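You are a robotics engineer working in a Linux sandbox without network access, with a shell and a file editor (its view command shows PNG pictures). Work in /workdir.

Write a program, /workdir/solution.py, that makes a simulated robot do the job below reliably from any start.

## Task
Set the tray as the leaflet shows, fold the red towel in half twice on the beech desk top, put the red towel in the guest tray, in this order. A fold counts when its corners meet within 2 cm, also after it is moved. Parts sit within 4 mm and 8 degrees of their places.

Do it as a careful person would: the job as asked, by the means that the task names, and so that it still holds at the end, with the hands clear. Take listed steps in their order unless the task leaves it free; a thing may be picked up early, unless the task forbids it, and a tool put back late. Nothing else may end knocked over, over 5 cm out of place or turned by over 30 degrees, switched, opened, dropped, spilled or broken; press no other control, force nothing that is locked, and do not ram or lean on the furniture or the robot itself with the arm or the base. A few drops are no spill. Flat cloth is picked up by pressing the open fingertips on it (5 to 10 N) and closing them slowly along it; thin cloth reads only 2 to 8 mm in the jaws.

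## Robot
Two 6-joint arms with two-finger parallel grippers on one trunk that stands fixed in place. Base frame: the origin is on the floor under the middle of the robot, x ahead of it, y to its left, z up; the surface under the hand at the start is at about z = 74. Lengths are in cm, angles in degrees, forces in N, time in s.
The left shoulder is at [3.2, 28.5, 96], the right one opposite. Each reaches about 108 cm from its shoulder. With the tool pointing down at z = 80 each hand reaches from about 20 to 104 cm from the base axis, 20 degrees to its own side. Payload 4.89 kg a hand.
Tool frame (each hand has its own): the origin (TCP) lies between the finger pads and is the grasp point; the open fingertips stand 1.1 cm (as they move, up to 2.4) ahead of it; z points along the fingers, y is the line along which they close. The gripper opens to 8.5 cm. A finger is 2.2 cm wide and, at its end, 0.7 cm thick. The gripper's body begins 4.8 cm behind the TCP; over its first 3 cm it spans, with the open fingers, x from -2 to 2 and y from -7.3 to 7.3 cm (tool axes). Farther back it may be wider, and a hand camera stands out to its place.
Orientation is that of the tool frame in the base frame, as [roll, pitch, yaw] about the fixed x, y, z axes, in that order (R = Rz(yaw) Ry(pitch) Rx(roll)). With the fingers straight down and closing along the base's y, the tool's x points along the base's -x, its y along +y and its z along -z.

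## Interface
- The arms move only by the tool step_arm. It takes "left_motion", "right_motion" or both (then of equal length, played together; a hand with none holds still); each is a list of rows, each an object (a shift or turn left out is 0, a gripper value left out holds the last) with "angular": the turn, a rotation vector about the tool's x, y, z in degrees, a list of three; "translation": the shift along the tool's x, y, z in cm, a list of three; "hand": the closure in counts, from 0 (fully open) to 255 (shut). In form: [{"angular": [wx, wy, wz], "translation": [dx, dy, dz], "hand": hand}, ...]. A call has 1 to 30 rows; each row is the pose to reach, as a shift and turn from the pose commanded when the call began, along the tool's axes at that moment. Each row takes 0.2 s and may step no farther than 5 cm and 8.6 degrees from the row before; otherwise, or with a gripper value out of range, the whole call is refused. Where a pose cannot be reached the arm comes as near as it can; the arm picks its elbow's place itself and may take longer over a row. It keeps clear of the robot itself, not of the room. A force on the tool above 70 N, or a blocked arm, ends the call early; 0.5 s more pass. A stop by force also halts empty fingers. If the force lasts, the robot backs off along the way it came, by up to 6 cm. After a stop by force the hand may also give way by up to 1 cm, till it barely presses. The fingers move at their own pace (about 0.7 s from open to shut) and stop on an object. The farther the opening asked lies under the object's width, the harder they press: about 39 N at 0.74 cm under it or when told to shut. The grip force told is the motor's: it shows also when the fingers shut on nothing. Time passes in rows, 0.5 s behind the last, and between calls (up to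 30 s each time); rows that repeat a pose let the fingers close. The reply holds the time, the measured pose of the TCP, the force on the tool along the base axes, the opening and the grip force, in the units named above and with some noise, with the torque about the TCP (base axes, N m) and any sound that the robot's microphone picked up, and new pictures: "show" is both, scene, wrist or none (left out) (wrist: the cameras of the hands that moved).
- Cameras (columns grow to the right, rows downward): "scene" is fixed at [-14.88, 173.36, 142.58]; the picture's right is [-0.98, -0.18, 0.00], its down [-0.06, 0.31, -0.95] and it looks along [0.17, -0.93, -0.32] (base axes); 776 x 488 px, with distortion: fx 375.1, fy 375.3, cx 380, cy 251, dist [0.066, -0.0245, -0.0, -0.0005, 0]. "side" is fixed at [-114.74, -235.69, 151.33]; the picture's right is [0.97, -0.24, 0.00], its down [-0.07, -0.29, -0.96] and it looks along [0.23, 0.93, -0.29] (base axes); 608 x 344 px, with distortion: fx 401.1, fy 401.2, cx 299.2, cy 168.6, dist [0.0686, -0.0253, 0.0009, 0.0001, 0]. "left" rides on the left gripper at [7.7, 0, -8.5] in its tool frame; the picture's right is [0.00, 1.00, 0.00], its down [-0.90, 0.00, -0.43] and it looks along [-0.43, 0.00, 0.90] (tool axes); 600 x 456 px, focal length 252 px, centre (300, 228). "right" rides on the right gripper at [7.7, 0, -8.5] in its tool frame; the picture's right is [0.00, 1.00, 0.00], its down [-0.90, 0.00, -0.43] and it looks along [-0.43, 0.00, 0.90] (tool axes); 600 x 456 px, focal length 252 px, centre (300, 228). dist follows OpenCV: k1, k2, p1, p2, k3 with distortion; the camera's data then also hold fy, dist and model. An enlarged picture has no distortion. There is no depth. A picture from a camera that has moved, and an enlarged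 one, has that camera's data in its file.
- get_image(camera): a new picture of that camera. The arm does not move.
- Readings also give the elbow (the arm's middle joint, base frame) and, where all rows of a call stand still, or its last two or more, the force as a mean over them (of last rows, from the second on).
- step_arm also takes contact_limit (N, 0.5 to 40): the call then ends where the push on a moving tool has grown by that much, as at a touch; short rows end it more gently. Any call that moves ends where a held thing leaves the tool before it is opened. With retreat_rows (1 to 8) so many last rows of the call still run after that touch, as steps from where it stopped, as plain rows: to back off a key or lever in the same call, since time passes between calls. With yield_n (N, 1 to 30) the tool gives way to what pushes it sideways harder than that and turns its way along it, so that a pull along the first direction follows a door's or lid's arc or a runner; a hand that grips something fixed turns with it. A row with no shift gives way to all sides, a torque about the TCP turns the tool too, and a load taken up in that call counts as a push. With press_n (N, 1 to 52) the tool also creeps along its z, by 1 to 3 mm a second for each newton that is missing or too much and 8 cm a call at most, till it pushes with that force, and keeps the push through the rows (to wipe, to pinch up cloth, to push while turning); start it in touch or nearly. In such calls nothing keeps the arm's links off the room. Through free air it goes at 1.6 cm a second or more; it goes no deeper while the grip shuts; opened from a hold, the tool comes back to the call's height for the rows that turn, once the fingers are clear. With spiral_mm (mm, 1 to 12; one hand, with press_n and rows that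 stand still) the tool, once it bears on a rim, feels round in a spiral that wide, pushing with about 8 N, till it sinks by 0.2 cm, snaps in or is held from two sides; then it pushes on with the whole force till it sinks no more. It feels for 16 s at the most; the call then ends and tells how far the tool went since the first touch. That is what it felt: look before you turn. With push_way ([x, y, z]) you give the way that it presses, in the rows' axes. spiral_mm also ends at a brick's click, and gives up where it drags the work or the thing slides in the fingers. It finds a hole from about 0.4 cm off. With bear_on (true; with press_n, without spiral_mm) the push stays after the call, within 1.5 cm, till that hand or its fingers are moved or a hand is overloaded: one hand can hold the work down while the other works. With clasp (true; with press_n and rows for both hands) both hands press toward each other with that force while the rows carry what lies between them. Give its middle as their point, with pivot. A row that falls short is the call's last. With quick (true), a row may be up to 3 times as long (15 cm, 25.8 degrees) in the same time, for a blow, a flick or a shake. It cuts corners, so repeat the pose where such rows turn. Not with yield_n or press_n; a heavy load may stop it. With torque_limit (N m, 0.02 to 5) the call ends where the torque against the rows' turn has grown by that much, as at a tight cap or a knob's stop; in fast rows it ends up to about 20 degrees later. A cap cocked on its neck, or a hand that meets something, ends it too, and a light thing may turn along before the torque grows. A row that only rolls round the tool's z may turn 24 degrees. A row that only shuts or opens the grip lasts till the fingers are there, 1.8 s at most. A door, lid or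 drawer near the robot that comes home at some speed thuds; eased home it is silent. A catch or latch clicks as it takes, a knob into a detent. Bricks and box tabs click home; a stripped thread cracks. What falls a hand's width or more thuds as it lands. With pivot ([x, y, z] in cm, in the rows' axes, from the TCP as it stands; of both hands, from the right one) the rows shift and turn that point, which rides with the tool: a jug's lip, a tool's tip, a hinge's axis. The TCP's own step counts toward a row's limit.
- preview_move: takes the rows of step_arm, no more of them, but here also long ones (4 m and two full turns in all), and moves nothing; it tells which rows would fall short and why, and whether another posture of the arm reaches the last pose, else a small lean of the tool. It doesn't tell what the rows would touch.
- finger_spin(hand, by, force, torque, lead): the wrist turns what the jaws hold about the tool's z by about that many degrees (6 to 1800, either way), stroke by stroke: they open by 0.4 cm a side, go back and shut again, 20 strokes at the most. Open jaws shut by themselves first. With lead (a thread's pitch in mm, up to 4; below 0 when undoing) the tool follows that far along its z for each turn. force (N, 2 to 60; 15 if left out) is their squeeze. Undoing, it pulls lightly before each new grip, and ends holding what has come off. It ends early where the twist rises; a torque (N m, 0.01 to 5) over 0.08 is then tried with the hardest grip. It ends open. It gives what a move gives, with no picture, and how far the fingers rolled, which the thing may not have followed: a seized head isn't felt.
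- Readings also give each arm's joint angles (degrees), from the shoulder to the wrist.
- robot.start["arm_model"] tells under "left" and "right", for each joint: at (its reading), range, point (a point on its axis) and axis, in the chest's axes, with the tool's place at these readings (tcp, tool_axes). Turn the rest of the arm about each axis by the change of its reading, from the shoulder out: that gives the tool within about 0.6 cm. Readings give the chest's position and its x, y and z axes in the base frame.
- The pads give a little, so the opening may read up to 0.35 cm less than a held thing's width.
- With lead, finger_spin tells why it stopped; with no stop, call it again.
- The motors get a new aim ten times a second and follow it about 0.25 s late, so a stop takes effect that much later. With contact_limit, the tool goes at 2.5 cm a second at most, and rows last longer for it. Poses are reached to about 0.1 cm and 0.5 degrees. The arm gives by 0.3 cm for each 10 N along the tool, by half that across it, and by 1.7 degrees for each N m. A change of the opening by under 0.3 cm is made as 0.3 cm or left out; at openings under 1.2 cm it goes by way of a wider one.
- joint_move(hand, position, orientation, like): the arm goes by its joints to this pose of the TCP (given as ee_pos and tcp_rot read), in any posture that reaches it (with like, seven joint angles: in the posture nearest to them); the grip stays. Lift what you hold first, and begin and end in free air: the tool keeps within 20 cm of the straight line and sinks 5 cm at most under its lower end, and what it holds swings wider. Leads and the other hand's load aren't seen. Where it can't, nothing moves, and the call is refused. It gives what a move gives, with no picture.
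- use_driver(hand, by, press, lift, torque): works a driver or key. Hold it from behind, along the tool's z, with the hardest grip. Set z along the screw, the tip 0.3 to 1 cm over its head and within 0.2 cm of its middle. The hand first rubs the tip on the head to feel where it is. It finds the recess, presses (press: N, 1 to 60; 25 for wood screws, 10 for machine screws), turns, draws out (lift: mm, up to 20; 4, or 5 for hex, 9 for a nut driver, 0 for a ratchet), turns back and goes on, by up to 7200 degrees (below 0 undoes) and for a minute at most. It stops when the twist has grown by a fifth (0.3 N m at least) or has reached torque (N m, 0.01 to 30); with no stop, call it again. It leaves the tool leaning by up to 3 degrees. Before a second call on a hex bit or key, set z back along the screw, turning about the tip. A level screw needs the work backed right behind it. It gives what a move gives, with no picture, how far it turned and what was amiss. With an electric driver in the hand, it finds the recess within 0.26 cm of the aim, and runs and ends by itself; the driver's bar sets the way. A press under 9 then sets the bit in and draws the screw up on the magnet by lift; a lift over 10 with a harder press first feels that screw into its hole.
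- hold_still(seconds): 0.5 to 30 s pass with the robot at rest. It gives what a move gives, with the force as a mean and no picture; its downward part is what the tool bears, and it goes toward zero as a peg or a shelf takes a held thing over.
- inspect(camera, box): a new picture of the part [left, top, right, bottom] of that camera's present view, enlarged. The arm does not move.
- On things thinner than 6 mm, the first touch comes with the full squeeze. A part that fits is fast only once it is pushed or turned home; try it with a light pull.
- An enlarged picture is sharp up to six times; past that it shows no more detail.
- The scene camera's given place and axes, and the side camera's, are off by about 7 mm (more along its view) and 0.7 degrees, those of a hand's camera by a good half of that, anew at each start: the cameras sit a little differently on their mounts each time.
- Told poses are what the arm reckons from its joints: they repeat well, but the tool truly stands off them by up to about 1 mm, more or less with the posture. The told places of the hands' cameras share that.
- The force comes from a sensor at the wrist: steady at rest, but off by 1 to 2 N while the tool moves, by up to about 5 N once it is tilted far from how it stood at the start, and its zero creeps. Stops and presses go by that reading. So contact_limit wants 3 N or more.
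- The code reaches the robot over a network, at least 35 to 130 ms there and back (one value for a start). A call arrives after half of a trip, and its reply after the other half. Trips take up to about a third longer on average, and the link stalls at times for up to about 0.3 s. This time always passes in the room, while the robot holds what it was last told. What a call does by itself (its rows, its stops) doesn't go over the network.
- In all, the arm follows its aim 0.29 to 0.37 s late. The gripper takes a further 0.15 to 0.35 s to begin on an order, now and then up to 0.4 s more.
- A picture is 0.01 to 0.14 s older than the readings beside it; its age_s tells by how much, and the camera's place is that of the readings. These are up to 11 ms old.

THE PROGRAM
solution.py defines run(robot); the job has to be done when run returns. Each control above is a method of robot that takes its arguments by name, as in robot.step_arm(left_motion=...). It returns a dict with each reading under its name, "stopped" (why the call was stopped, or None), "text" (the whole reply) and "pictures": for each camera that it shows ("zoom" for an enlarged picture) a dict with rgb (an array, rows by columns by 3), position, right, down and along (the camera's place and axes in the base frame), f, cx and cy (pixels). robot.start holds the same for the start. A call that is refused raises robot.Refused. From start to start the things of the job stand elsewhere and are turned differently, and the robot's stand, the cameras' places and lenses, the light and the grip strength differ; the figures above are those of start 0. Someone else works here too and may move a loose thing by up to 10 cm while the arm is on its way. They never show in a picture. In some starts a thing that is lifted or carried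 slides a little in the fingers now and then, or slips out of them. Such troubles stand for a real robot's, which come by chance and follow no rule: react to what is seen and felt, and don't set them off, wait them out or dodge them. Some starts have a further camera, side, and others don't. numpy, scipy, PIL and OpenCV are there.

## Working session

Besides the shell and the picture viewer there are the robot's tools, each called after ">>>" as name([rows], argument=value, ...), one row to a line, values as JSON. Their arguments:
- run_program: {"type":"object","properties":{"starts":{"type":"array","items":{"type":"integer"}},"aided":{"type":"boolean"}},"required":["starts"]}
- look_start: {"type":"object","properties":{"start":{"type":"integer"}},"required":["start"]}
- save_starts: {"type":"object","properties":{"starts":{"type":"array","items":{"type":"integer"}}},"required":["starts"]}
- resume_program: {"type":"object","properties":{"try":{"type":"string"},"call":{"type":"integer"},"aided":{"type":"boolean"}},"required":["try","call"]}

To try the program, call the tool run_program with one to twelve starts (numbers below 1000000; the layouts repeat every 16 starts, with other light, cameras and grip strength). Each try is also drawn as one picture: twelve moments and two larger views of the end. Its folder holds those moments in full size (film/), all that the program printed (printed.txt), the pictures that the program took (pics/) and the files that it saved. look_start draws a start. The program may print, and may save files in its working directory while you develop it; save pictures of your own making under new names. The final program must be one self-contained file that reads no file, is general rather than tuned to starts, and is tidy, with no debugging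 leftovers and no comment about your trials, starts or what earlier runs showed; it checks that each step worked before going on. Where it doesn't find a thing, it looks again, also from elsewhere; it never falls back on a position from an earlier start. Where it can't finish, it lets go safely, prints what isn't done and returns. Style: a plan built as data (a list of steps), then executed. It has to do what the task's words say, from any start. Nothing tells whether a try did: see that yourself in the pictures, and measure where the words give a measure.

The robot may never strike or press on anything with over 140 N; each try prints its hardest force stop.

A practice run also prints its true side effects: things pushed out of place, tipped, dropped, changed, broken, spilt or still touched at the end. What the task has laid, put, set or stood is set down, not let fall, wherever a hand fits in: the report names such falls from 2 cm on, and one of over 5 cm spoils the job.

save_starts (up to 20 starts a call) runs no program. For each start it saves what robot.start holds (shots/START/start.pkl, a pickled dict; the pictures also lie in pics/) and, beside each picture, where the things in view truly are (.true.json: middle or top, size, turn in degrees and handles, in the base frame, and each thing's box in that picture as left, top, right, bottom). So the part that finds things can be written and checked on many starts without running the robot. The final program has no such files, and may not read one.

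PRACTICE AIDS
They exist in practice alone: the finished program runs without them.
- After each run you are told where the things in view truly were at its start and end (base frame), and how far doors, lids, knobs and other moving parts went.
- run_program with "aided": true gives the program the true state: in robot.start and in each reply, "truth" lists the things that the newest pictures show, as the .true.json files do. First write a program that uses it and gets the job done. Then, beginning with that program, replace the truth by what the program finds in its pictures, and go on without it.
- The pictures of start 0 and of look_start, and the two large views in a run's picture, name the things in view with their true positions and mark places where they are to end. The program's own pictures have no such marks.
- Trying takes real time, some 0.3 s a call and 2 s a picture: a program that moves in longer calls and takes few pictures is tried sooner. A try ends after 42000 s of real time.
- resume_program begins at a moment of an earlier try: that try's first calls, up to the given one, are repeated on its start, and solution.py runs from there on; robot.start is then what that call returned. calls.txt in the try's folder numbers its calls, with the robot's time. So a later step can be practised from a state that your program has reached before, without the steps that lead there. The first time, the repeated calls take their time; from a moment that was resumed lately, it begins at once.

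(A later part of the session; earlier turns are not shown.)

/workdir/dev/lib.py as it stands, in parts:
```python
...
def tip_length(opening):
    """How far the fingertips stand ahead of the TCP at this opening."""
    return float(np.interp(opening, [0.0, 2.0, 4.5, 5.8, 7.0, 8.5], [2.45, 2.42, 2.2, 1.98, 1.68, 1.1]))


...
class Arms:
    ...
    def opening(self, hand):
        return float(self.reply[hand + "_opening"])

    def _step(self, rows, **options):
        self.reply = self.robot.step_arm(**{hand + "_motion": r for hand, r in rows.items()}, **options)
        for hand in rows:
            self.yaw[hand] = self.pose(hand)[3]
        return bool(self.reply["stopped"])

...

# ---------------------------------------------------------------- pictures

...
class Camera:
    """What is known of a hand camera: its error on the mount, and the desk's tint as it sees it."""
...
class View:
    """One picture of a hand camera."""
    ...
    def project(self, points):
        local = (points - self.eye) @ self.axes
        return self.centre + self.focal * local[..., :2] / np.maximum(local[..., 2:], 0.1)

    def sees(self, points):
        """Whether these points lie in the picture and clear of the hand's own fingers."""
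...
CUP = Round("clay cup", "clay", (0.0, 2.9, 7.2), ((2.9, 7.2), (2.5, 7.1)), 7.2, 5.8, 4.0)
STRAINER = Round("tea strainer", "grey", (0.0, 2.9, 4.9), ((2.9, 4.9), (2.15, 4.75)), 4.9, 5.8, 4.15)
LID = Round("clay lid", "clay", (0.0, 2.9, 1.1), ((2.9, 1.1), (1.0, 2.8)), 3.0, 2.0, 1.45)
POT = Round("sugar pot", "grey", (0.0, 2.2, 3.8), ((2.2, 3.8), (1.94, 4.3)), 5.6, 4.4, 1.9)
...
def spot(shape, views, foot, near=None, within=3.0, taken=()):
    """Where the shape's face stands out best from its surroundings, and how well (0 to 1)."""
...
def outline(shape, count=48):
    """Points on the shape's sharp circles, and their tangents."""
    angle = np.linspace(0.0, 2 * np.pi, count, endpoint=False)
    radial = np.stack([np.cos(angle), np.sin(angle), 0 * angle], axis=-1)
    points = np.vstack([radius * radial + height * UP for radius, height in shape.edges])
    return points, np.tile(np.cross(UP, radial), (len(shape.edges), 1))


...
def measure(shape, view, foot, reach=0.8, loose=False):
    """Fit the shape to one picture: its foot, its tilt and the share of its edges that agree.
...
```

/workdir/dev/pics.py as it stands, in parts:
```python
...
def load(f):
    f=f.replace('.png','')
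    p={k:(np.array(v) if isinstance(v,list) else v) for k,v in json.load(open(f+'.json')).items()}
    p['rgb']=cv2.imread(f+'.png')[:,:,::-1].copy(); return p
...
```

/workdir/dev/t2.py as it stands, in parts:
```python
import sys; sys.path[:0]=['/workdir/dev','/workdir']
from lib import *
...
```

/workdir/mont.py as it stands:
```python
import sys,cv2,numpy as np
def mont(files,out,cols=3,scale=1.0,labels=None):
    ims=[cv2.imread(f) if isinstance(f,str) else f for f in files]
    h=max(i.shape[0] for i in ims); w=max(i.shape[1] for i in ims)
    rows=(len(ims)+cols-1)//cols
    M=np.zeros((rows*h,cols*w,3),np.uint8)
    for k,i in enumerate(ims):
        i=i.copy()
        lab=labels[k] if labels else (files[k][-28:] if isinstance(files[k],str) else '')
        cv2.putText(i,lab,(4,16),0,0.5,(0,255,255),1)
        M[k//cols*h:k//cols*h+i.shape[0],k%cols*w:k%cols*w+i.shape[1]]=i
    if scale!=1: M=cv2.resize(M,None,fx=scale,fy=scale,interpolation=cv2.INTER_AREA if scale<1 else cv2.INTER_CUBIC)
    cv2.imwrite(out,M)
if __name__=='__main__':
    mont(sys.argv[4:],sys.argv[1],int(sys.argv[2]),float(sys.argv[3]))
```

```bash
cd /workdir; cut -c1-190 runs/006_start14/log.txt | sed -n 1,75p | sed 's/step_arm //; s/the force on the tool changed by as much as was asked//; s/stopped in row//'
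```

```text
#1 5s t=1.9 | l6 [76.97, 23.1, 115.98] [-180.0, 0.0, -180.0] F[-0.3, -0.4, -0.1] o8.50 | r6 [77.04, -22.92, 116.01] [-179.9, 0.2, 180.0] F[-0.6, -1.0, 0.3] o8.50 show=wrist
#2 17s t=7.2 | r11 [74.31, -4.71, 77.12] [-180.0, -0.1, 180.0] F[-0.2, -0.8, 0.4] o8.50 
#3 23s t=9.9 | r17 [74.35, -4.73, 75.12] [179.9, 0.0, 180.0] F[-0.5, -0.7, 1.8] o8.50 contact_limit=4.0 STOP  11 (right hand): the force on the tool changed by as mu
#4 25s t=11.1 | r2 [74.35, -4.72, 75.12] [-180.0, 0.0, 180.0] F[-0.6, -0.5, 0.8] o8.50 
#5 28s t=12.6 | r4 [74.45, -4.77, 88.07] [-180.0, 0.0, 180.0] F[-0.6, -0.5, -0.1] o8.50 
#6 35s t=15.6 | r11 [76.03, -13.63, 92.98] [179.8, 0.3, -110.0] F[0.0, 0.5, 0.4] o8.50 show=wrist
#7 42s t=20.4 | r20 [76.11, -13.6, 94.96] [-179.9, 0.1, 109.9] F[-1.3, -0.6, 0.4] o8.50 show=wrist
#8 48s t=23.2 | r10 [87.79, -37.89, 90.13] [-179.9, -0.2, 170.3] F[-0.3, 0.2, 0.6] o8.50 show=wrist
#9 52s t=25.5 | r8 [61.92, -41.85, 101.93] [-179.9, 0.1, 179.9] F[0.2, -1.0, -0.8] o8.50 
#10 59s t=29.1 | l14 [73.06, -6.59, 93.02] [179.9, 0.2, 90.1] F[0.0, -0.1, -0.2] o8.50 show=wrist
#11 67s t=33.6 | l19 [73.09, -6.62, 95.02] [179.9, 0.0, -140.0] F[0.1, 0.1, -0.2] o8.50 show=wrist
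#12 73s t=36.9 | l13 [62.07, 42.03, 102.21] [-179.9, 0.1, 180.0] F[0.3, -0.4, -0.1] o8.50 
desk 74.02720000000001 {'clay cup': [64.32, -3.05, 74.03], 'clay lid': [80.12, -14.71, 74.03], 'tea strainer': [69.62, -14.82, 74.03], 'sugar pot': [91.82, -22.82, 74.03], 'large ring': [92.
#13 125s t=48.6 | r12 [64.37, -3.09, 84.71] [-179.9, 0.0, 179.9] F[-0.1, 0.0, 0.3] o8.50 show=wrist
#14 130s t=49.8 | r2 [64.33, -3.01, 84.92] [-179.9, 0.0, 179.9] F[-0.2, -0.1, 0.8] o8.50 
#15 138s t=52.5 | r2 [64.38, -2.99, 79.97] [-179.9, 0.0, 179.9] F[-0.6, -0.8, 0.6] o8.50 contact_limit=6.0 show=wrist
#16 145s t=54.3 | r2 [64.37, -2.99, 80.0] [-179.8, 0.0, 179.9] F[-0.5, -0.3, 1.1] o5.73 
#17 166s t=58.7 | r18 [90.79, -37.51, 85.9] [179.8, 0.0, 179.9] F[-0.7, 0.2, -0.8] o5.73 show=wrist
   base large ring [ 92.14 -45.07  74.53] was [ 92.17 -45.03  74.53] share 0.90
   held clay cup [ 0.2  -0.01  5.84] was [-0.03 -0.    5.97] tilt [-0.7  0.8] share 0.61
#18 176s t=60.8 | r6 [92.39, -45.05, 81.88] [179.8, 0.0, -179.6] F[-0.4, -0.2, -0.4] o5.73 show=wrist
   held clay cup [0.18 0.01 5.86] was [ 0.2  -0.01  5.84] tilt [-0.6  0.7] share 0.65
#19 185s t=62.8 | r9 [92.42, -45.03, 81.06] [179.8, 0.0, -179.6] F[-0.8, -1.0, 0.9] o5.73 contact_limit=4.0 STOP  6 (right hand): the force on the tool changed by as m
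   seat error [ 0.11  0.05  0.67  0.4  -0.    0.2 ]
#20 202s t=66.2 | r2 [92.19, -44.92, 80.49] [-179.9, 0.0, 179.9] F[-0.8, -0.9, 2.0] o5.73 press_n=8.0 spiral_mm=5.0 STOP  2 (right hand): it sank and bears again, or i
#21 209s t=68.1 | r2 [92.18, -44.92, 80.49] [-179.9, 0.1, 179.9] F[-0.5, -0.2, 0.5] o7.64 
#22 214s t=69.7 | r4 [92.19, -44.89, 86.15] [-179.9, 0.1, 179.9] F[-0.6, 0.3, 0.2] o7.64 show=wrist
   seated? clay cup [-0.17  0.1   0.2 ] tilt [-0.9  0.2] share 0.98
#23 223s t=72.5 | r10 [69.68, -14.8, 84.84] [-179.9, 0.1, 179.9] F[-0.6, 0.0, 0.7] o8.50 show=wrist
#24 227s t=73.7 | r2 [69.69, -14.82, 84.84] [-180.0, 0.0, 179.9] F[-0.7, -0.2, 0.6] o8.50 
#25 235s t=76.3 | r2 [69.65, -14.89, 80.15] [-180.0, 0.0, 179.9] F[-0.4, -0.4, 0.4] o8.50 contact_limit=6.0 show=wrist
#26 241s t=78.0 | r2 [69.64, -14.88, 80.19] [179.9, -0.1, -179.9] F[0.1, -0.8, 1.0] o5.77 
#27 258s t=81.8 | r15 [90.59, -37.58, 89.3] [179.9, -0.1, -179.9] F[-0.3, -0.3, -0.5] o5.77 show=wrist
   base clay cup [ 92.21 -44.99  74.53] was [ 92.14 -45.07  74.53] share 0.53
   held tea strainer [-0.04 -0.06  6.09] was [-0.03  0.02  6.16] tilt [0.4 0.1] share 0.76
#28 268s t=83.7 | r5 [92.17, -44.93, 88.55] [180.0, 0.0, -179.9] F[0.1, -0.4, 0.1] o5.77 show=wrist
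   held tea strainer [-0.05 -0.03  6.11] was [-0.04 -0.06  6.09] tilt [0.5 0.1] share 0.70
#29 278s t=86.1 | r1 [92.21, -44.94, 84.68] [180.0, 0.0, -179.9] F[-0.3, 0.0, -0.2] o5.77 contact_limit=5.0
#30 288s t=87.9 | r6 [92.14, -44.93, 83.88] [180.0, 0.0, -179.9] F[-0.6, -0.1, 1.9] o5.77 contact_limit=4.0 STOP  6 (right hand): the force on the tool changed by as m
   seat error [-0.01  0.03  0.04  0.1  -0.    0.  ]
#31 295s t=90.0 | r2 [92.13, -44.93, 83.89] [-180.0, 0.0, 179.5] F[-0.5, -0.4, 1.0] o7.68 
#32 300s t=91.4 | r3 [92.13, -44.95, 87.14] [-180.0, 0.0, 179.5] F[-0.7, -0.2, -0.2] o7.68 show=wrist
   seated? tea strainer [-0.15  0.01  0.16] tilt [0.1 0.5] share 0.88
#33 307s t=94.0 | r9 [79.96, -14.75, 85.2] [179.8, 0.0, 180.0] F[-0.3, -0.3, 0.2] o8.50 show=wrist
#34 312s t=95.8 | r2 [80.21, -14.77, 85.27] [-179.8, 0.3, -180.0] F[-0.4, -0.3, 0.9] o5.03 
#35 320s t=99.5 | r2 [80.13, -14.72, 77.9] [-179.9, -0.4, 180.0] F[0.1, -0.2, 0.5] o5.03 contact_limit=6.0 show=wrist
#36 325s t=101.3 | r2 [80.12, -14.71, 77.9] [-179.9, -0.4, 180.0] F[-0.3, -0.1, 0.7] o1.99 
#37 336s t=104.6 | r13 [90.74, -37.4, 87.98] [-179.8, 0.2, 180.0] F[-0.6, 0.7, -0.4] o1.99 show=wrist
   base tea strainer [ 92.17 -45.01  77.73] was [ 92.21 -44.99  77.73] share 0.91
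   held clay lid [-0.03 -0.05  3.82] was [-0.08 -0.03  3.87] tilt [0.4 0.1] share 0.45
#38 343s t=106.5 | r5 [92.17, -44.96, 87.12] [179.9, -0.1, -180.0] F[0.3, -0.7, 0.2] o1.99 show=wrist
   held clay lid [-0.   -0.13  3.77] was [-0.03 -0.05  3.82] tilt [0.6 0.1] share 0.43
#39 351s t=108.9 | r8 [92.15, -44.92, 85.81] [179.9, -0.1, -179.9] F[-0.4, -0.8, 0.7] o1.99 contact_limit=4.0 STOP  8 (right hand): the force on the tool changed by as
   seat error [-0.02 -0.04  0.01  0.1  -0.1   0.1 ]
#40 359s t=110.8 | r2 [92.15, -44.92, 85.81] [179.9, -0.1, -179.9] F[-0.7, -1.2, 0.4] o3.78 
#41 363s t=112.1 | r3 [92.13, -44.9, 89.9] [179.9, -0.1, -179.9] F[-0.3, 0.3, -0.1] o3.82 show=wrist
   seated? clay lid [-0.1   0.02  0.17] tilt [-0.6  0.3] share 0.81
#42 368s t=114.7 | r9 [91.76, -22.83, 84.96] [-180.0, 0.2, 130.1] F[0.4, -1.0, 0.7] o8.46 show=wrist
#43 372s t=115.9 | r2 [91.85, -22.92, 85.06] [179.9, -0.3, 130.1] F[-0.5, -0.4, 0.4] o7.49 
#44 379s t=119.4 | r2 [91.72, -22.91, 78.14] [-180.0, 0.1, 130.1] F[-0.4, -0.5, 0.5] o7.49 contact_limit=6.0 show=wrist
#45 387s t=122.4 | r2 [91.72, -22.9, 78.16] [-180.0, 0.1, 130.1] F[-0.2, -0.7, 0.9] o4.37 
#46 395s t=124.1 | r5 [96.96, -29.52, 81.37] [-180.0, 0.2, 130.1] F[0.1, -0.8, -0.6] o4.37 show=wrist
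   base small ring [ 92.1  -35.53  74.53] was [ 92.18 -35.51  74.53] share 0.71
   held sugar pot [ 0.06 -0.42  5.53] was [-0.04  0.    4.13] tilt [ 2.  -6.2] share 0.29
#47 403s t=126.0 | r5 [91.98, -35.48, 80.14] [180.0, 0.1, 129.7] F[-0.5, -0.3, 0.7] o4.37 show=wrist
   held sugar pot [-0.8  -0.28  3.79] was [-0.04  0.    4.13] tilt [  8.4 -17.7] share 0.43
#48 410s t=127.8 | r4 [92.35, -35.93, 79.88] [174.7, -19.1, 131.0] F[-1.1, -0.3, -0.5] o4.37 show=wrist
   held sugar pot [-0.39 -0.06  3.35] was [-0.8  -0.28  3.79] tilt [4.8 2.6] share 0.42
#49 417s t=129.3 | r2 [92.51, -35.99, 79.31] [-179.8, -19.9, 129.8] F[-0.6, 0.1, 0.6] o4.37 show=wrist
   held sugar pot [-0.21 -0.26  2.99] was [-0.39 -0.06  3.35] tilt [-1. -5.] share 0.39
#50 426s t=131.0 | r11 [92.54, -36.03, 78.93] [-179.8, -19.9, 129.8] F[-1.0, -0.1, 1.9] o4.37 contact_limit=4.0 STOP  4 (right hand): the force on the tool changed by 
   seat error [-0.3  -0.04  1.52 -0.16  0.3   0.03]
#51 547s t=148.3 | r2 [91.65, -35.84, 79.02] [179.8, -20.0, 130.4] F[-1.0, -0.4, 8.7] o4.37 press_n=8.0 spiral_mm=5.0 TEXT right hand out of reach, approached as far as the arm can:
#52 561s t=151.1 | r2 [91.65, -35.84, 78.98] [179.8, -20.0, 130.4] F[-1.1, 0.1, 0.8] o6.24 
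#53 566s t=152.6 | r4 [91.65, -35.81, 84.82] [179.8, -19.9, 130.4] F[-1.3, -1.4, 0.9] o6.24 show=wrist
```

```bash
cd /workdir && for s in 0 2 5 6 15; do echo == $s; grep -E '^ *(desk|held|base|seat)' runs/006_start$s/log.txt | head -22| cut -c1-110 | sed 's/  */ /g'; done
```

```text
== 0
desk 73.9809 {'clay cup': [91.45, -11.04, 73.98], 'clay lid': [60.9, -13.85, 73.98], 'tea strainer': [79.37, -
 base large ring [ 92.15 -45.12 74.48] was [ 92.13 -45.14 74.48] share 0.47
 held clay cup [ 0.14 -0.06 5.89] was [-0.03 -0.02 5.98] tilt [-0.5 -0.2] share 0.65
 held clay cup [ 0.13 -0.05 5.88] was [ 0.14 -0.06 5.89] tilt [-0.5 -0.3] share 0.66
 seat error [-0.04 0.03 0.4 0.3 0. -0.2 ]
 seated? clay cup [-0.09 -0.03 0.16] tilt [-1.1 -0.2] share 0.94
 base clay cup [ 92.25 -45.12 74.48] was [ 92.15 -45.12 74.48] share 0.46
 held tea strainer [-0.11 -0.01 6.17] was [-0.05 0.04 6.17] tilt [0.7 0.3] share 0.79
 held tea strainer [-0.13 -0.01 6.13] was [-0.11 -0.01 6.17] tilt [0.5 0.3] share 0.79
 seat error [ 0.03 0. 0. 0.2 0. -0.1 ]
 seated? tea strainer [-0.15 -0.02 0.11] tilt [0.1 0.5] share 0.90
 base tea strainer [ 92.19 -45.18 77.68] was [ 92.25 -45.12 77.68] share 0.86
 held clay lid [-0.05 -0.15 3.89] was [-0.08 0.04 3.9 ] tilt [-0.3 -2.7] share 0.40
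 held clay lid [-0.07 -0.08 3.89] was [-0.05 -0.15 3.89] tilt [-0.2 -0.5] share 0.39
 seat error [ 0.03 0.09 -0.1 0.3 0.2 0.1 ]
 seated? clay lid [-0.11 0.09 0.04] tilt [-0.7 -0.1] share 0.82
 base small ring [ 92.29 -35.54 74.48] was [ 92.16 -35.64 74.48] share 0.62
 held sugar pot [-0.42 -0.14 3.45] was [-0. -0.09 4.15] tilt [ 11.3 -17.4] share 0.40
 held sugar pot [-0.1 -0.13 3.1 ] was [-0.42 -0.14 3.45] tilt [ 0.4 -2. ] share 0.42
 seat error [-0.1 0.14 1.42 -0.25 0.16 -0.24]
 seated? sugar pot [-0.74 0.38 0.6 ] tilt [-1.4 8.6] share 0.52
== 2
desk 73.9563 {'clay cup': [91.98, -15.71, 73.96], 'clay lid': [73.99, -17.99, 73.96], 'tea strainer': [73.69, 
 base large ring [ 92.03 -40. 74.46] was [ 92.03 -40.02 74.46] share 0.59
 held clay cup [0.14 0.12 5.93] was [0.03 0.03 5.99] tilt [-0.4 -0.3] share 0.59
 held clay cup [0.03 0.11 5.99] was [0.14 0.12 5.93] tilt [ 0. -0.] share 0.71
 held clay cup [0.08 0.13 5.95] was [0.03 0.11 5.99] tilt [-0.8 0.1] share 0.61
 held clay cup [0.09 0.12 5.97] was [0.08 0.13 5.95] tilt [-0.1 0.1] share 0.62
 seat error [-0.01 -0.02 0.03 0. 0.1 0.1 ]
 seated? clay cup [-0.15 -0.07 0.11] tilt [-1.2 0.1] share 0.93
 base clay cup [ 92.14 -40.04 74.46] was [ 92.03 -40. 74.46] share 0.47
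 held tea strainer [-0.1 0.07 6.16] was [0.04 0.05 6.1 ] tilt [0.9 0.1] share 0.77
 held tea strainer [-0.05 0.03 6.15] was [-0.1 0.07 6.16] tilt [ 0.5 -0.8] share 0.74
 seat error [ 0.04 0.07 -0.06 0. 0. -0. ]
 seated? tea strainer [-0.09 0.11 0.03] tilt [0.1 0.1] share 0.85
 base tea strainer [ 92.1 -39.94 77.66] was [ 92.14 -40.04 77.66] share 0.85
 held clay lid [0.02 0.07 3.88] was [0.05 0.01 3.86] tilt [-0.2 -1.1] share 0.48
 held clay lid [0.14 0.05 3.8 ] was [0.02 0.07 3.88] tilt [ 0. -0.9] share 0.39
 held clay lid [0. 0.11 3.88] was [0.14 0.05 3.8 ] tilt [ 0.1 -0.4] share 0.41
 held clay lid [0.12 0.05 3.82] was [0. 0.11 3.88] tilt [-0. -0.9] share 0.39
 seat error [ 0. -0.01 -0.07 -0.5 0.4 0.1 ]
 seated? clay lid [-0.04 0.02 0.07] tilt [-0.9 0. ] share 0.81
 base small ring [ 92.08 -30.48 74.46] was [ 92.02 -30.5 74.46] share 0.62
 held sugar pot [-0.29 0.3 5.62] was [0.07 0. 4.1 ] tilt [12.5 -5.1] share 0.29
== 5
desk 73.9954 {'clay cup': [84.51, -23.89, 74.0], 'clay lid': [71.87, -18.81, 74.0], 'tea strainer': [74.59, -9
 base large ring [ 92.05 -45.02 74.5 ] was [ 92.05 -45. 74.5 ] share 0.65
 held clay cup [ 0.16 -0.01 5.96] was [-0.01 0.08 6.03] tilt [-0.7 0.3] share 0.64
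 held clay cup [0.09 0.03 5.99] was [ 0.16 -0.01 5.96] tilt [-0.7 0.9] share 0.62
 seat error [-0.02 -0.01 0.06 -0.3 -0.2 0.2 ]
 seated? clay cup [-0.15 -0.04 0.12] tilt [-1.1 0. ] share 0.96
 base clay cup [ 92.12 -45.02 74.5 ] was [ 92.05 -45.02 74.5 ] share 0.54
 held tea strainer [-0.22 0.03 6.25] was [-0.05 -0.04 6.17] tilt [1. 0.3] share 0.78
 held tea strainer [-0.16 -0.02 6.22] was [-0.22 0.03 6.25] tilt [0.3 0.4] share 0.75
 held tea strainer [-0.21 -0.03 6.26] was [-0.16 -0.02 6.22] tilt [ 1. -0.1] share 0.75
 seat error [ 0.06 -0.06 -0.07 0.2 -0.2 0.2 ]
 seated? tea strainer [-0.13 -0.02 0.08] tilt [0.1 1.1] share 0.83
 base tea strainer [ 92.05 -45.07 77.7 ] was [ 92.12 -45.02 77.7 ] share 0.91
 held clay lid [ 0. -0.07 3.92] was [-0.04 0.03 3.91] tilt [ 0.8 -1.3] share 0.41
 held clay lid [-0.01 -0.11 3.9 ] was [ 0. -0.07 3.92] tilt [ 0.3 -1.6] share 0.51
 seat error [ 0.1 0.01 -0.09 0.3 0.2 0. ]
 seated? clay lid [-0.11 0.07 0.14] tilt [-0.9 0.3] share 0.90
 base small ring [ 92.08 -35.46 74.5 ] was [ 92.04 -35.49 74.5 ] share 0.67
 held sugar pot [-0.26 -0.16 3.47] was [-0.05 -0.01 4.15] tilt [ 10.8 -15.3] share 0.35
 held sugar pot [-0.02 -0.28 2.99] was [-0.26 -0.16 3.47] tilt [-0.8 -5. ] share 0.36
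 held sugar pot [-0.09 -0.32 3.03] was [-0.02 -0.28 2.99] tilt [ 0.1 -0.3] share 0.38
 seat error [ 0.02 -0.1 1.57 0.07 -0.04 0.1 ]
== 6
desk 74.0336 {'clay cup': [89.47, -15.22, 74.03], 'clay lid': [69.21, -17.95, 74.03], 'tea strainer': [89.14, 
 base large ring [ 97.11 -44.89 74.53] was [ 97.08 -44.9 74.53] share 0.71
 held clay cup [ 0.47 -0.01 6.02] was [0.38 0.08 6.04] tilt [-0.8 -0. ] share 0.68
 held clay cup [ 0.48 -0.03 6.04] was [ 0.47 -0.01 6.02] tilt [-0.3 -0.2] share 0.72
 seat error [-0.04 0.05 0.4 0.1 0.2 -0.09]
 seated? clay cup [ 0.29 -0.38 0.04] tilt [-0.9 -0.1] share 0.85
== 15
desk 73.979 {'clay cup': [91.04, -2.99, 73.98], 'clay lid': [81.59, 0.34, 73.98], 'tea strainer': [77.89, -10.
 base large ring [ 97.06 -34.93 74.48] was [ 97.06 -34.94 74.48] share 0.71
 held clay cup [0.38 0.05 5.91] was [0.32 0.02 5.94] tilt [ 0. -0.6] share 0.77
 held clay cup [0.37 0.08 5.9 ] was [0.38 0.05 5.91] tilt [-0.4 -0.1] share 0.76
 seat error [-0. 0.07 0.02 0. -0.1 0.1 ]
 seated? clay cup [-0.05 0.11 0.02] tilt [-0.7 0.2] share 0.92
 base clay cup [ 97.12 -34.86 74.48] was [ 97.06 -34.93 74.48] share 0.47
 held tea strainer [0.06 0.13 6.26] was [0.24 0.03 6.12] tilt [1.7 0.4] share 0.75
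 held tea strainer [0.02 0.05 6.27] was [0.06 0.13 6.26] tilt [ 1.4 -0.4] share 0.72
 seat error [ 0.02 -0.03 -0.1 0. 0.1 0.1 ]
 seated? tea strainer [-0.09 0.02 -0.07] tilt [ 0.6 -0.1] share 0.80
 base tea strainer [ 96.96 -34.83 77.68] was [ 97.12 -34.86 77.68] share 0.76
 held clay lid [0.17 0.08 4.01] was [0.31 0.05 3.91] tilt [0.5 0.5] share 0.33
 held clay lid [0.36 0.02 3.86] was [0.17 0.08 4.01] tilt [-1. 0.3] share 0.32
 held clay lid [0.27 0.16 3.94] was [0.36 0.02 3.86] tilt [-1.7 1.1] share 0.34
 held clay lid [0.53 0.29 3.6 ] was [0.27 0.16 3.94] tilt [2.1 6.1] share 0.34
 seat error [-0.12 0.02 0.18 0.08 0.4 -0.18]
 seated? clay lid [ 0.25 -0.18 -0.14] tilt [-0.1 0.6] share 0.78
 base small ring [ 97.05 -25.45 74.48] was [ 97.05 -25.45 74.48] share 0.00
 base small ring [ 97.08 -25.45 74.48] was [ 97.05 -25.45 74.48] share 0.74
 held sugar pot [0.48 0.05 4.11] was [0.38 0.04 4.04] tilt [-2.5 1.4] share 0.45
 held sugar pot [ 1.87 -0.3 5.33] was [0.48 0.05 4.11] tilt [-1.1 -4.2] share 0.35
```

```bash
cd /workdir && cat > dev/util.py <<'E'
import sys; sys.path[:0]=['/workdir/dev','/workdir']
from lib import *
import glob,pickle,time,os,re
from mont import mont
np.set_printoptions(precision=2,suppress=True,linewidth=200)
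def truth(r): return {(x['name']+('_top' if 'top' in x else '')):x for x in (r.get('truth') or [])}
def state(d):
    st=pickle.load(open(d+'/state.pkl','rb')); cams={}
    for h,(m,t) in st['cams'].items():
        cams[h]=Camera(); cams[h].mount=m; cams[h].tint=t
    return st,cams
def reply(d,n): return pickle.load(open(d+'/reply_%03d.pkl'%n,'rb'))
def view(d,n,h='right',cams=None,key=None):
    r=reply(d,n); cams=cams or state(d)[1]; p=r['pictures'][key or h]
    v=View(p,cams[h],r.get(h+'_opening',8.5)); v.bgr=p['rgb'][:,:,::-1].copy(); v.reply=r; return v
def dots(im,px,col=(0,255,0),k=1,r=1):
    for p in np.reshape(px,(-1,2)): cv2.circle(im,tuple(((p+.5)*k).astype(int).tolist()),r,col,-1)
E
cat > dev/t5.py <<'E'
from util import *
ims=[]
for s,n,shape,foot in [(0,13,CUP,(91.4,-11,74)),(6,13,CUP,(89.5,-15.3,74)),(5,13,CUP,(84.5,-23.9,74)),(14,17,CUP,None),(14,27,STRAINER,None),(14,38,LID,None),(14,44,POT,(91.8,-22.85,74)),(14,46,POT,None),(14,47,POT,None)]:
    v=view(f'runs/006_start{s}',n)
    if foot is None:
        p=np.array(v.reply['right_ee_pos']); foot=p-[0,0,shape.tips+tip_length(shape.width)]
    foot=np.array(foot,float)
    print(s,n,spot(shape,[v],foot[2],near=foot,within=2.5),measure(shape,v,foot,.6))
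    im=cv2.resize(v.bgr,None,fx=2,fy=2); P=foot+outline(shape)[0]; dots(im,v.project(P[v.sees(P)]),k=2); dots(im,v.project(P[~v.sees(P)]),(0,0,255),k=2)
    ims.append(im[300:800,300:900])
mont(ims,'view/a.png',3,.9,['']*9)
E
python3 dev/t5.py
```

```text
0 13 (array([ 89.9, -13. ,  74. ]), 0.007332608103752136) (array([ 90.74, -11.2 ,  74.  ]), array([0., 0.]), np.float64(0.17708333333333334))
6 13 (array([ 89.  , -15.05,  74.  ]), 0.8317118287086487) (array([ 89.47, -15.19,  74.  ]), array([0., 0.]), np.float64(0.9583333333333334))
5 13 (array([ 87. , -23.9,  74. ]), 0.5181182622909546) (array([ 85.11, -24.59,  74.  ]), array([0., 0.]), np.float64(0.20833333333333334))
14 17 (array([ 90.54, -37.51,  79.92]), 0.6352661848068237) (array([ 90.79, -37.63,  79.92]), array([0., 0.]), np.float64(0.5208333333333334))
14 27 (array([ 90.59, -37.83,  83.17]), 0.6522662043571472) (array([ 90.61, -37.64,  83.17]), array([0., 0.]), np.float64(0.7395833333333334))
14 38 (array([ 90.17, -45.21,  83.25]), 0.6177152395248413) (array([ 92.23, -45.07,  83.25]), array([0., 0.]), np.float64(0.3854166666666667))
14 44 (array([ 91.8, -23.1,  74. ]), 0.7721846103668213) (array([ 91.78, -22.96,  74.  ]), array([0., 0.]), np.float64(0.40625))
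14 46 (array([ 96.96, -29.52,  77.26]), 0.535414457321167) (array([ 96.94, -29.61,  77.26]), array([0., 0.]), np.float64(0.28125))
14 47 (array([ 90.73, -35.23,  76.03]), 0.2615491449832916) (array([ 91.98, -35.56,  76.03]), array([0., 0.]), np.float64(0.3541666666666667))
```

View /workdir/view/a.png

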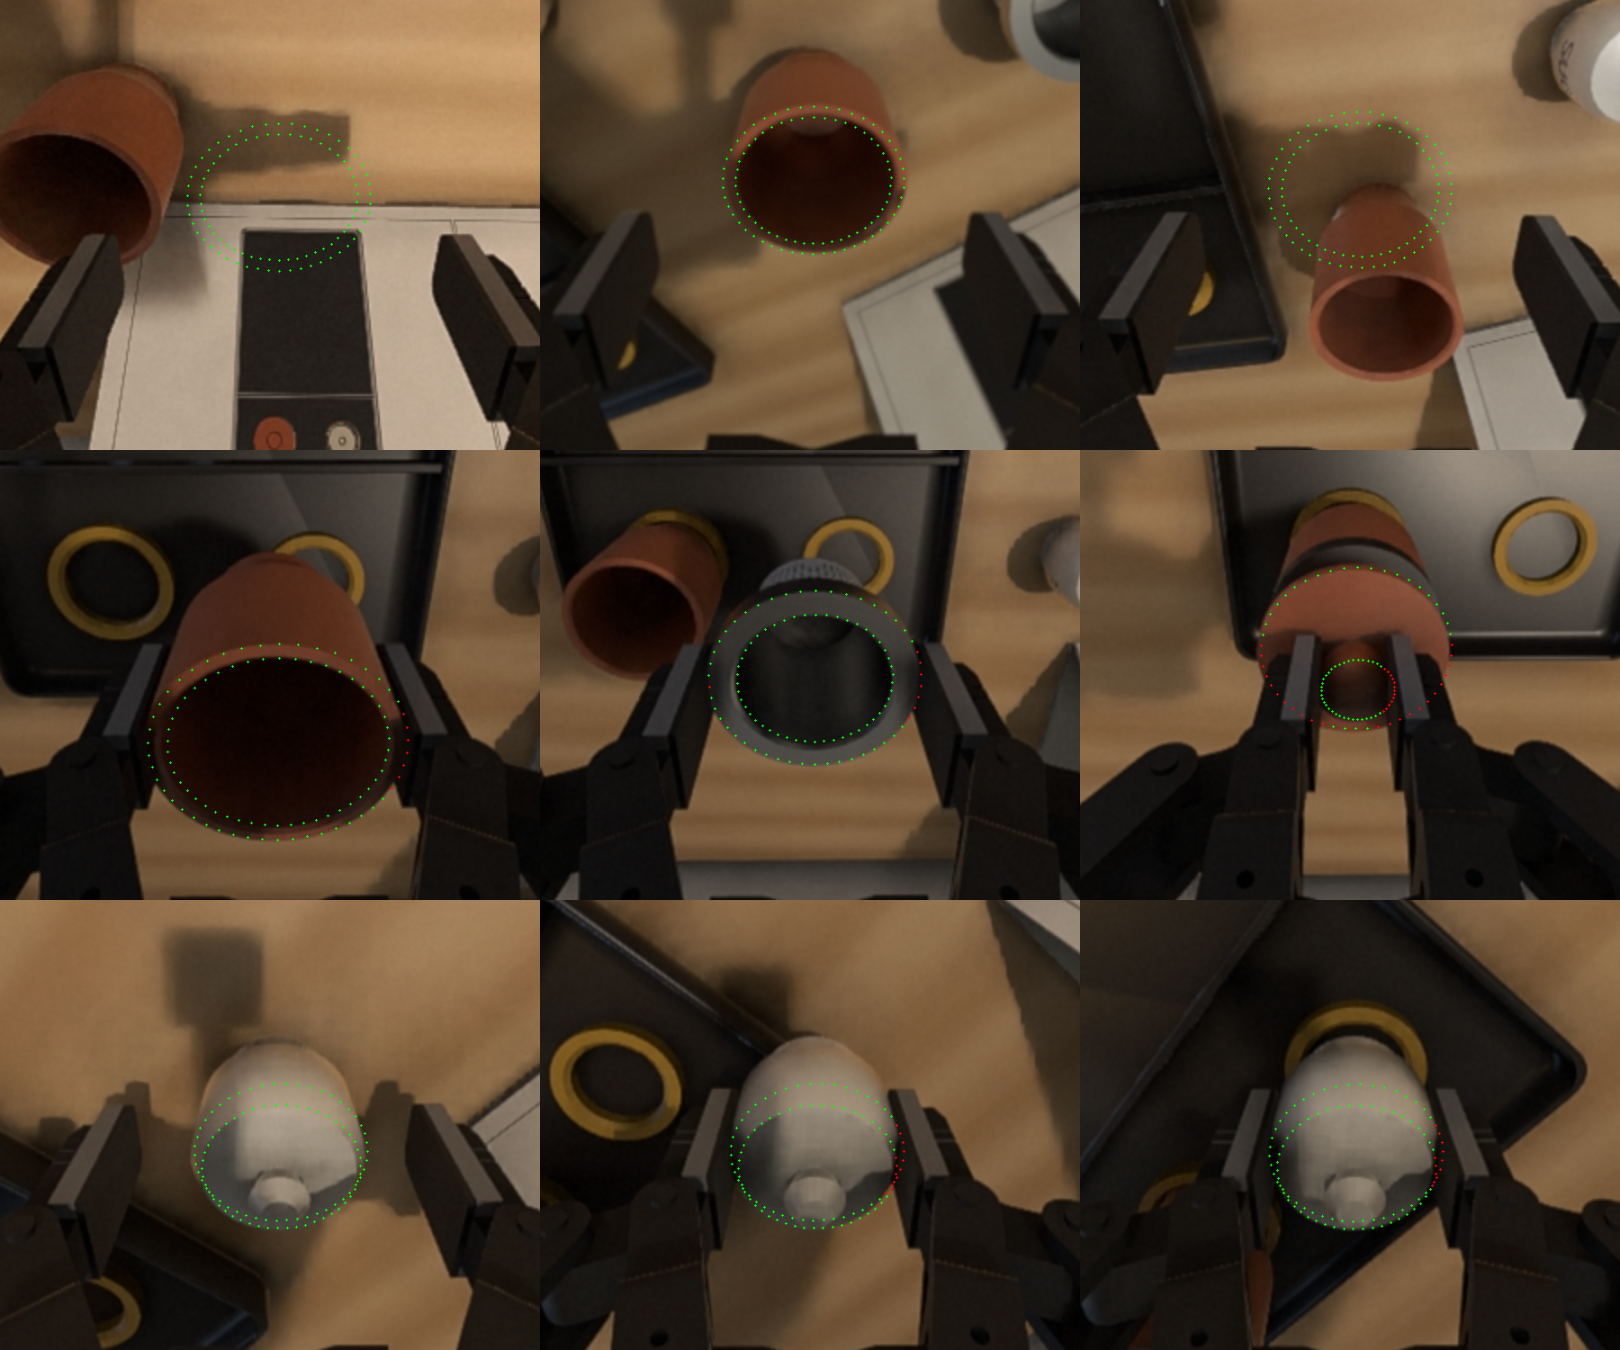

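```bash
cd /workdir && ls -la . src dev runs && wc -l src/*.py
```

```text
.:
total 88
drwxr-xr-x  9 agent agent  4096 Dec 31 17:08 .
drwxr-xr-x 22 root  root   4096 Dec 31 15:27 ..
-rw-r--r--  1 agent agent   435 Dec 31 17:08 build.py
drwxr-xr-x  3 agent agent  4096 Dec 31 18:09 dev
-rw-r--r--  1 agent agent   790 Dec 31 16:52 mont.py
drwxr-xr-x  2 agent agent  4096 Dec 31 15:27 pics
drwxr-xr-x 19 agent agent  4096 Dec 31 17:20 runs
drwxr-xr-x 18 agent agent  4096 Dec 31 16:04 shots
-rw-r--r--  1 agent agent 35209 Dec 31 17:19 solution.py
drwxr-xr-x  2 agent agent  4096 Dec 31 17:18 src
drwxr-xr-x  3 agent agent  4096 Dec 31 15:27 start0
-rw-r--r--  1 agent agent   628 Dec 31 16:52 truths.py
drwxr-xr-x  2 agent agent  4096 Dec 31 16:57 view

dev:
total 96
drwxr-xr-x 3 agent agent  4096 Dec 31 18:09 .
drwxr-xr-x 9 agent agent  4096 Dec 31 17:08 ..
drwxr-xr-x 2 agent agent  4096 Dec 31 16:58 __pycache__
-rw-r--r-- 1 agent agent  2897 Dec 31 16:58 base.py
-rw-r--r-- 1 agent agent  1804 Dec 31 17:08 debug.py
-rw-r--r-- 1 agent agent   955 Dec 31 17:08 e_survey.py
-rw-r--r-- 1 agent agent   584 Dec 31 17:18 e_tray.py
-rw-r--r-- 1 agent agent 32817 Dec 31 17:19 lib.py
-rw-r--r-- 1 agent agent   634 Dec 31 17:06 pics.py
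-rw-r--r-- 1 agent agent  1386 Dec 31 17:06 prof.py
-rw-r--r-- 1 agent agent  1048 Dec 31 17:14 t1.py
-rw-r--r-- 1 agent agent  1476 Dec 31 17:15 t2.py
-rw-r--r-- 1 agent agent  1998 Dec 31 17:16 t3.py
-rw-r--r-- 1 agent agent   516 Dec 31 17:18 t4.py
-rw-r--r-- 1 agent agent   737 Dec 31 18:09 t5.py
-rw-r--r-- 1 agent agent   890 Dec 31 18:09 util.py

runs:
total 76
drwxr-xr-x 19 agent agent 4096 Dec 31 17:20 .
drwxr-xr-x  9 agent agent 4096 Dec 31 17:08 ..
drwxr-xr-x  4 agent agent 4096 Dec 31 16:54 002_start0
drwxr-xr-x  4 agent agent 4096 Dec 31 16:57 003_start0
drwxr-xr-x  4 agent agent 4096 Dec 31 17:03 004_start0
drwxr-xr-x  4 agent agent 4096 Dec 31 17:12 005_start1
drwxr-xr-x  4 agent agent 4096 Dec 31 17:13 005_start14
drwxr-xr-x  4 agent agent 4096 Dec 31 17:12 005_start15
drwxr-xr-x  4 agent agent 4096 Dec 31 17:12 005_start2
drwxr-xr-x  4 agent agent 4096 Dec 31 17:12 005_start3
drwxr-xr-x  4 agent agent 4096 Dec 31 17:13 005_start5
drwxr-xr-x  4 agent agent 4096 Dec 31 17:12 005_start6
drwxr-xr-x  4 agent agent 4096 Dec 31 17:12 005_start9
drwxr-xr-x  4 agent agent 4096 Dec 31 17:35 006_start0
drwxr-xr-x  4 agent agent 4096 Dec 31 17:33 006_start14
drwxr-xr-x  4 agent agent 4096 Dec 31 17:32 006_start15
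drwxr-xr-x  4 agent agent 4096 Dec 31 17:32 006_start2
drwxr-xr-x  4 agent agent 4096 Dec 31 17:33 006_start5
drwxr-xr-x  4 agent agent 4096 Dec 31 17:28 006_start6

src:
total 52
drwxr-xr-x 2 agent agent  4096 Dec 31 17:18 .
drwxr-xr-x 9 agent agent  4096 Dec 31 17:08 ..
-rw-r--r-- 1 agent agent   764 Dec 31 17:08 a_head.py
-rw-r--r-- 1 agent agent  6123 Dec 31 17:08 b_motion.py
-rw-r--r-- 1 agent agent 11553 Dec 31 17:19 c_vision.py
-rw-r--r-- 1 agent agent  5525 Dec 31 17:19 d_bench.py
-rw-r--r-- 1 agent agent  8852 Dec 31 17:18 e_tray.py
   25 src/a_head.py
  149 src/b_motion.py
  253 src/c_vision.py
  122 src/d_bench.py
  191 src/e_tray.py
  740 total
```

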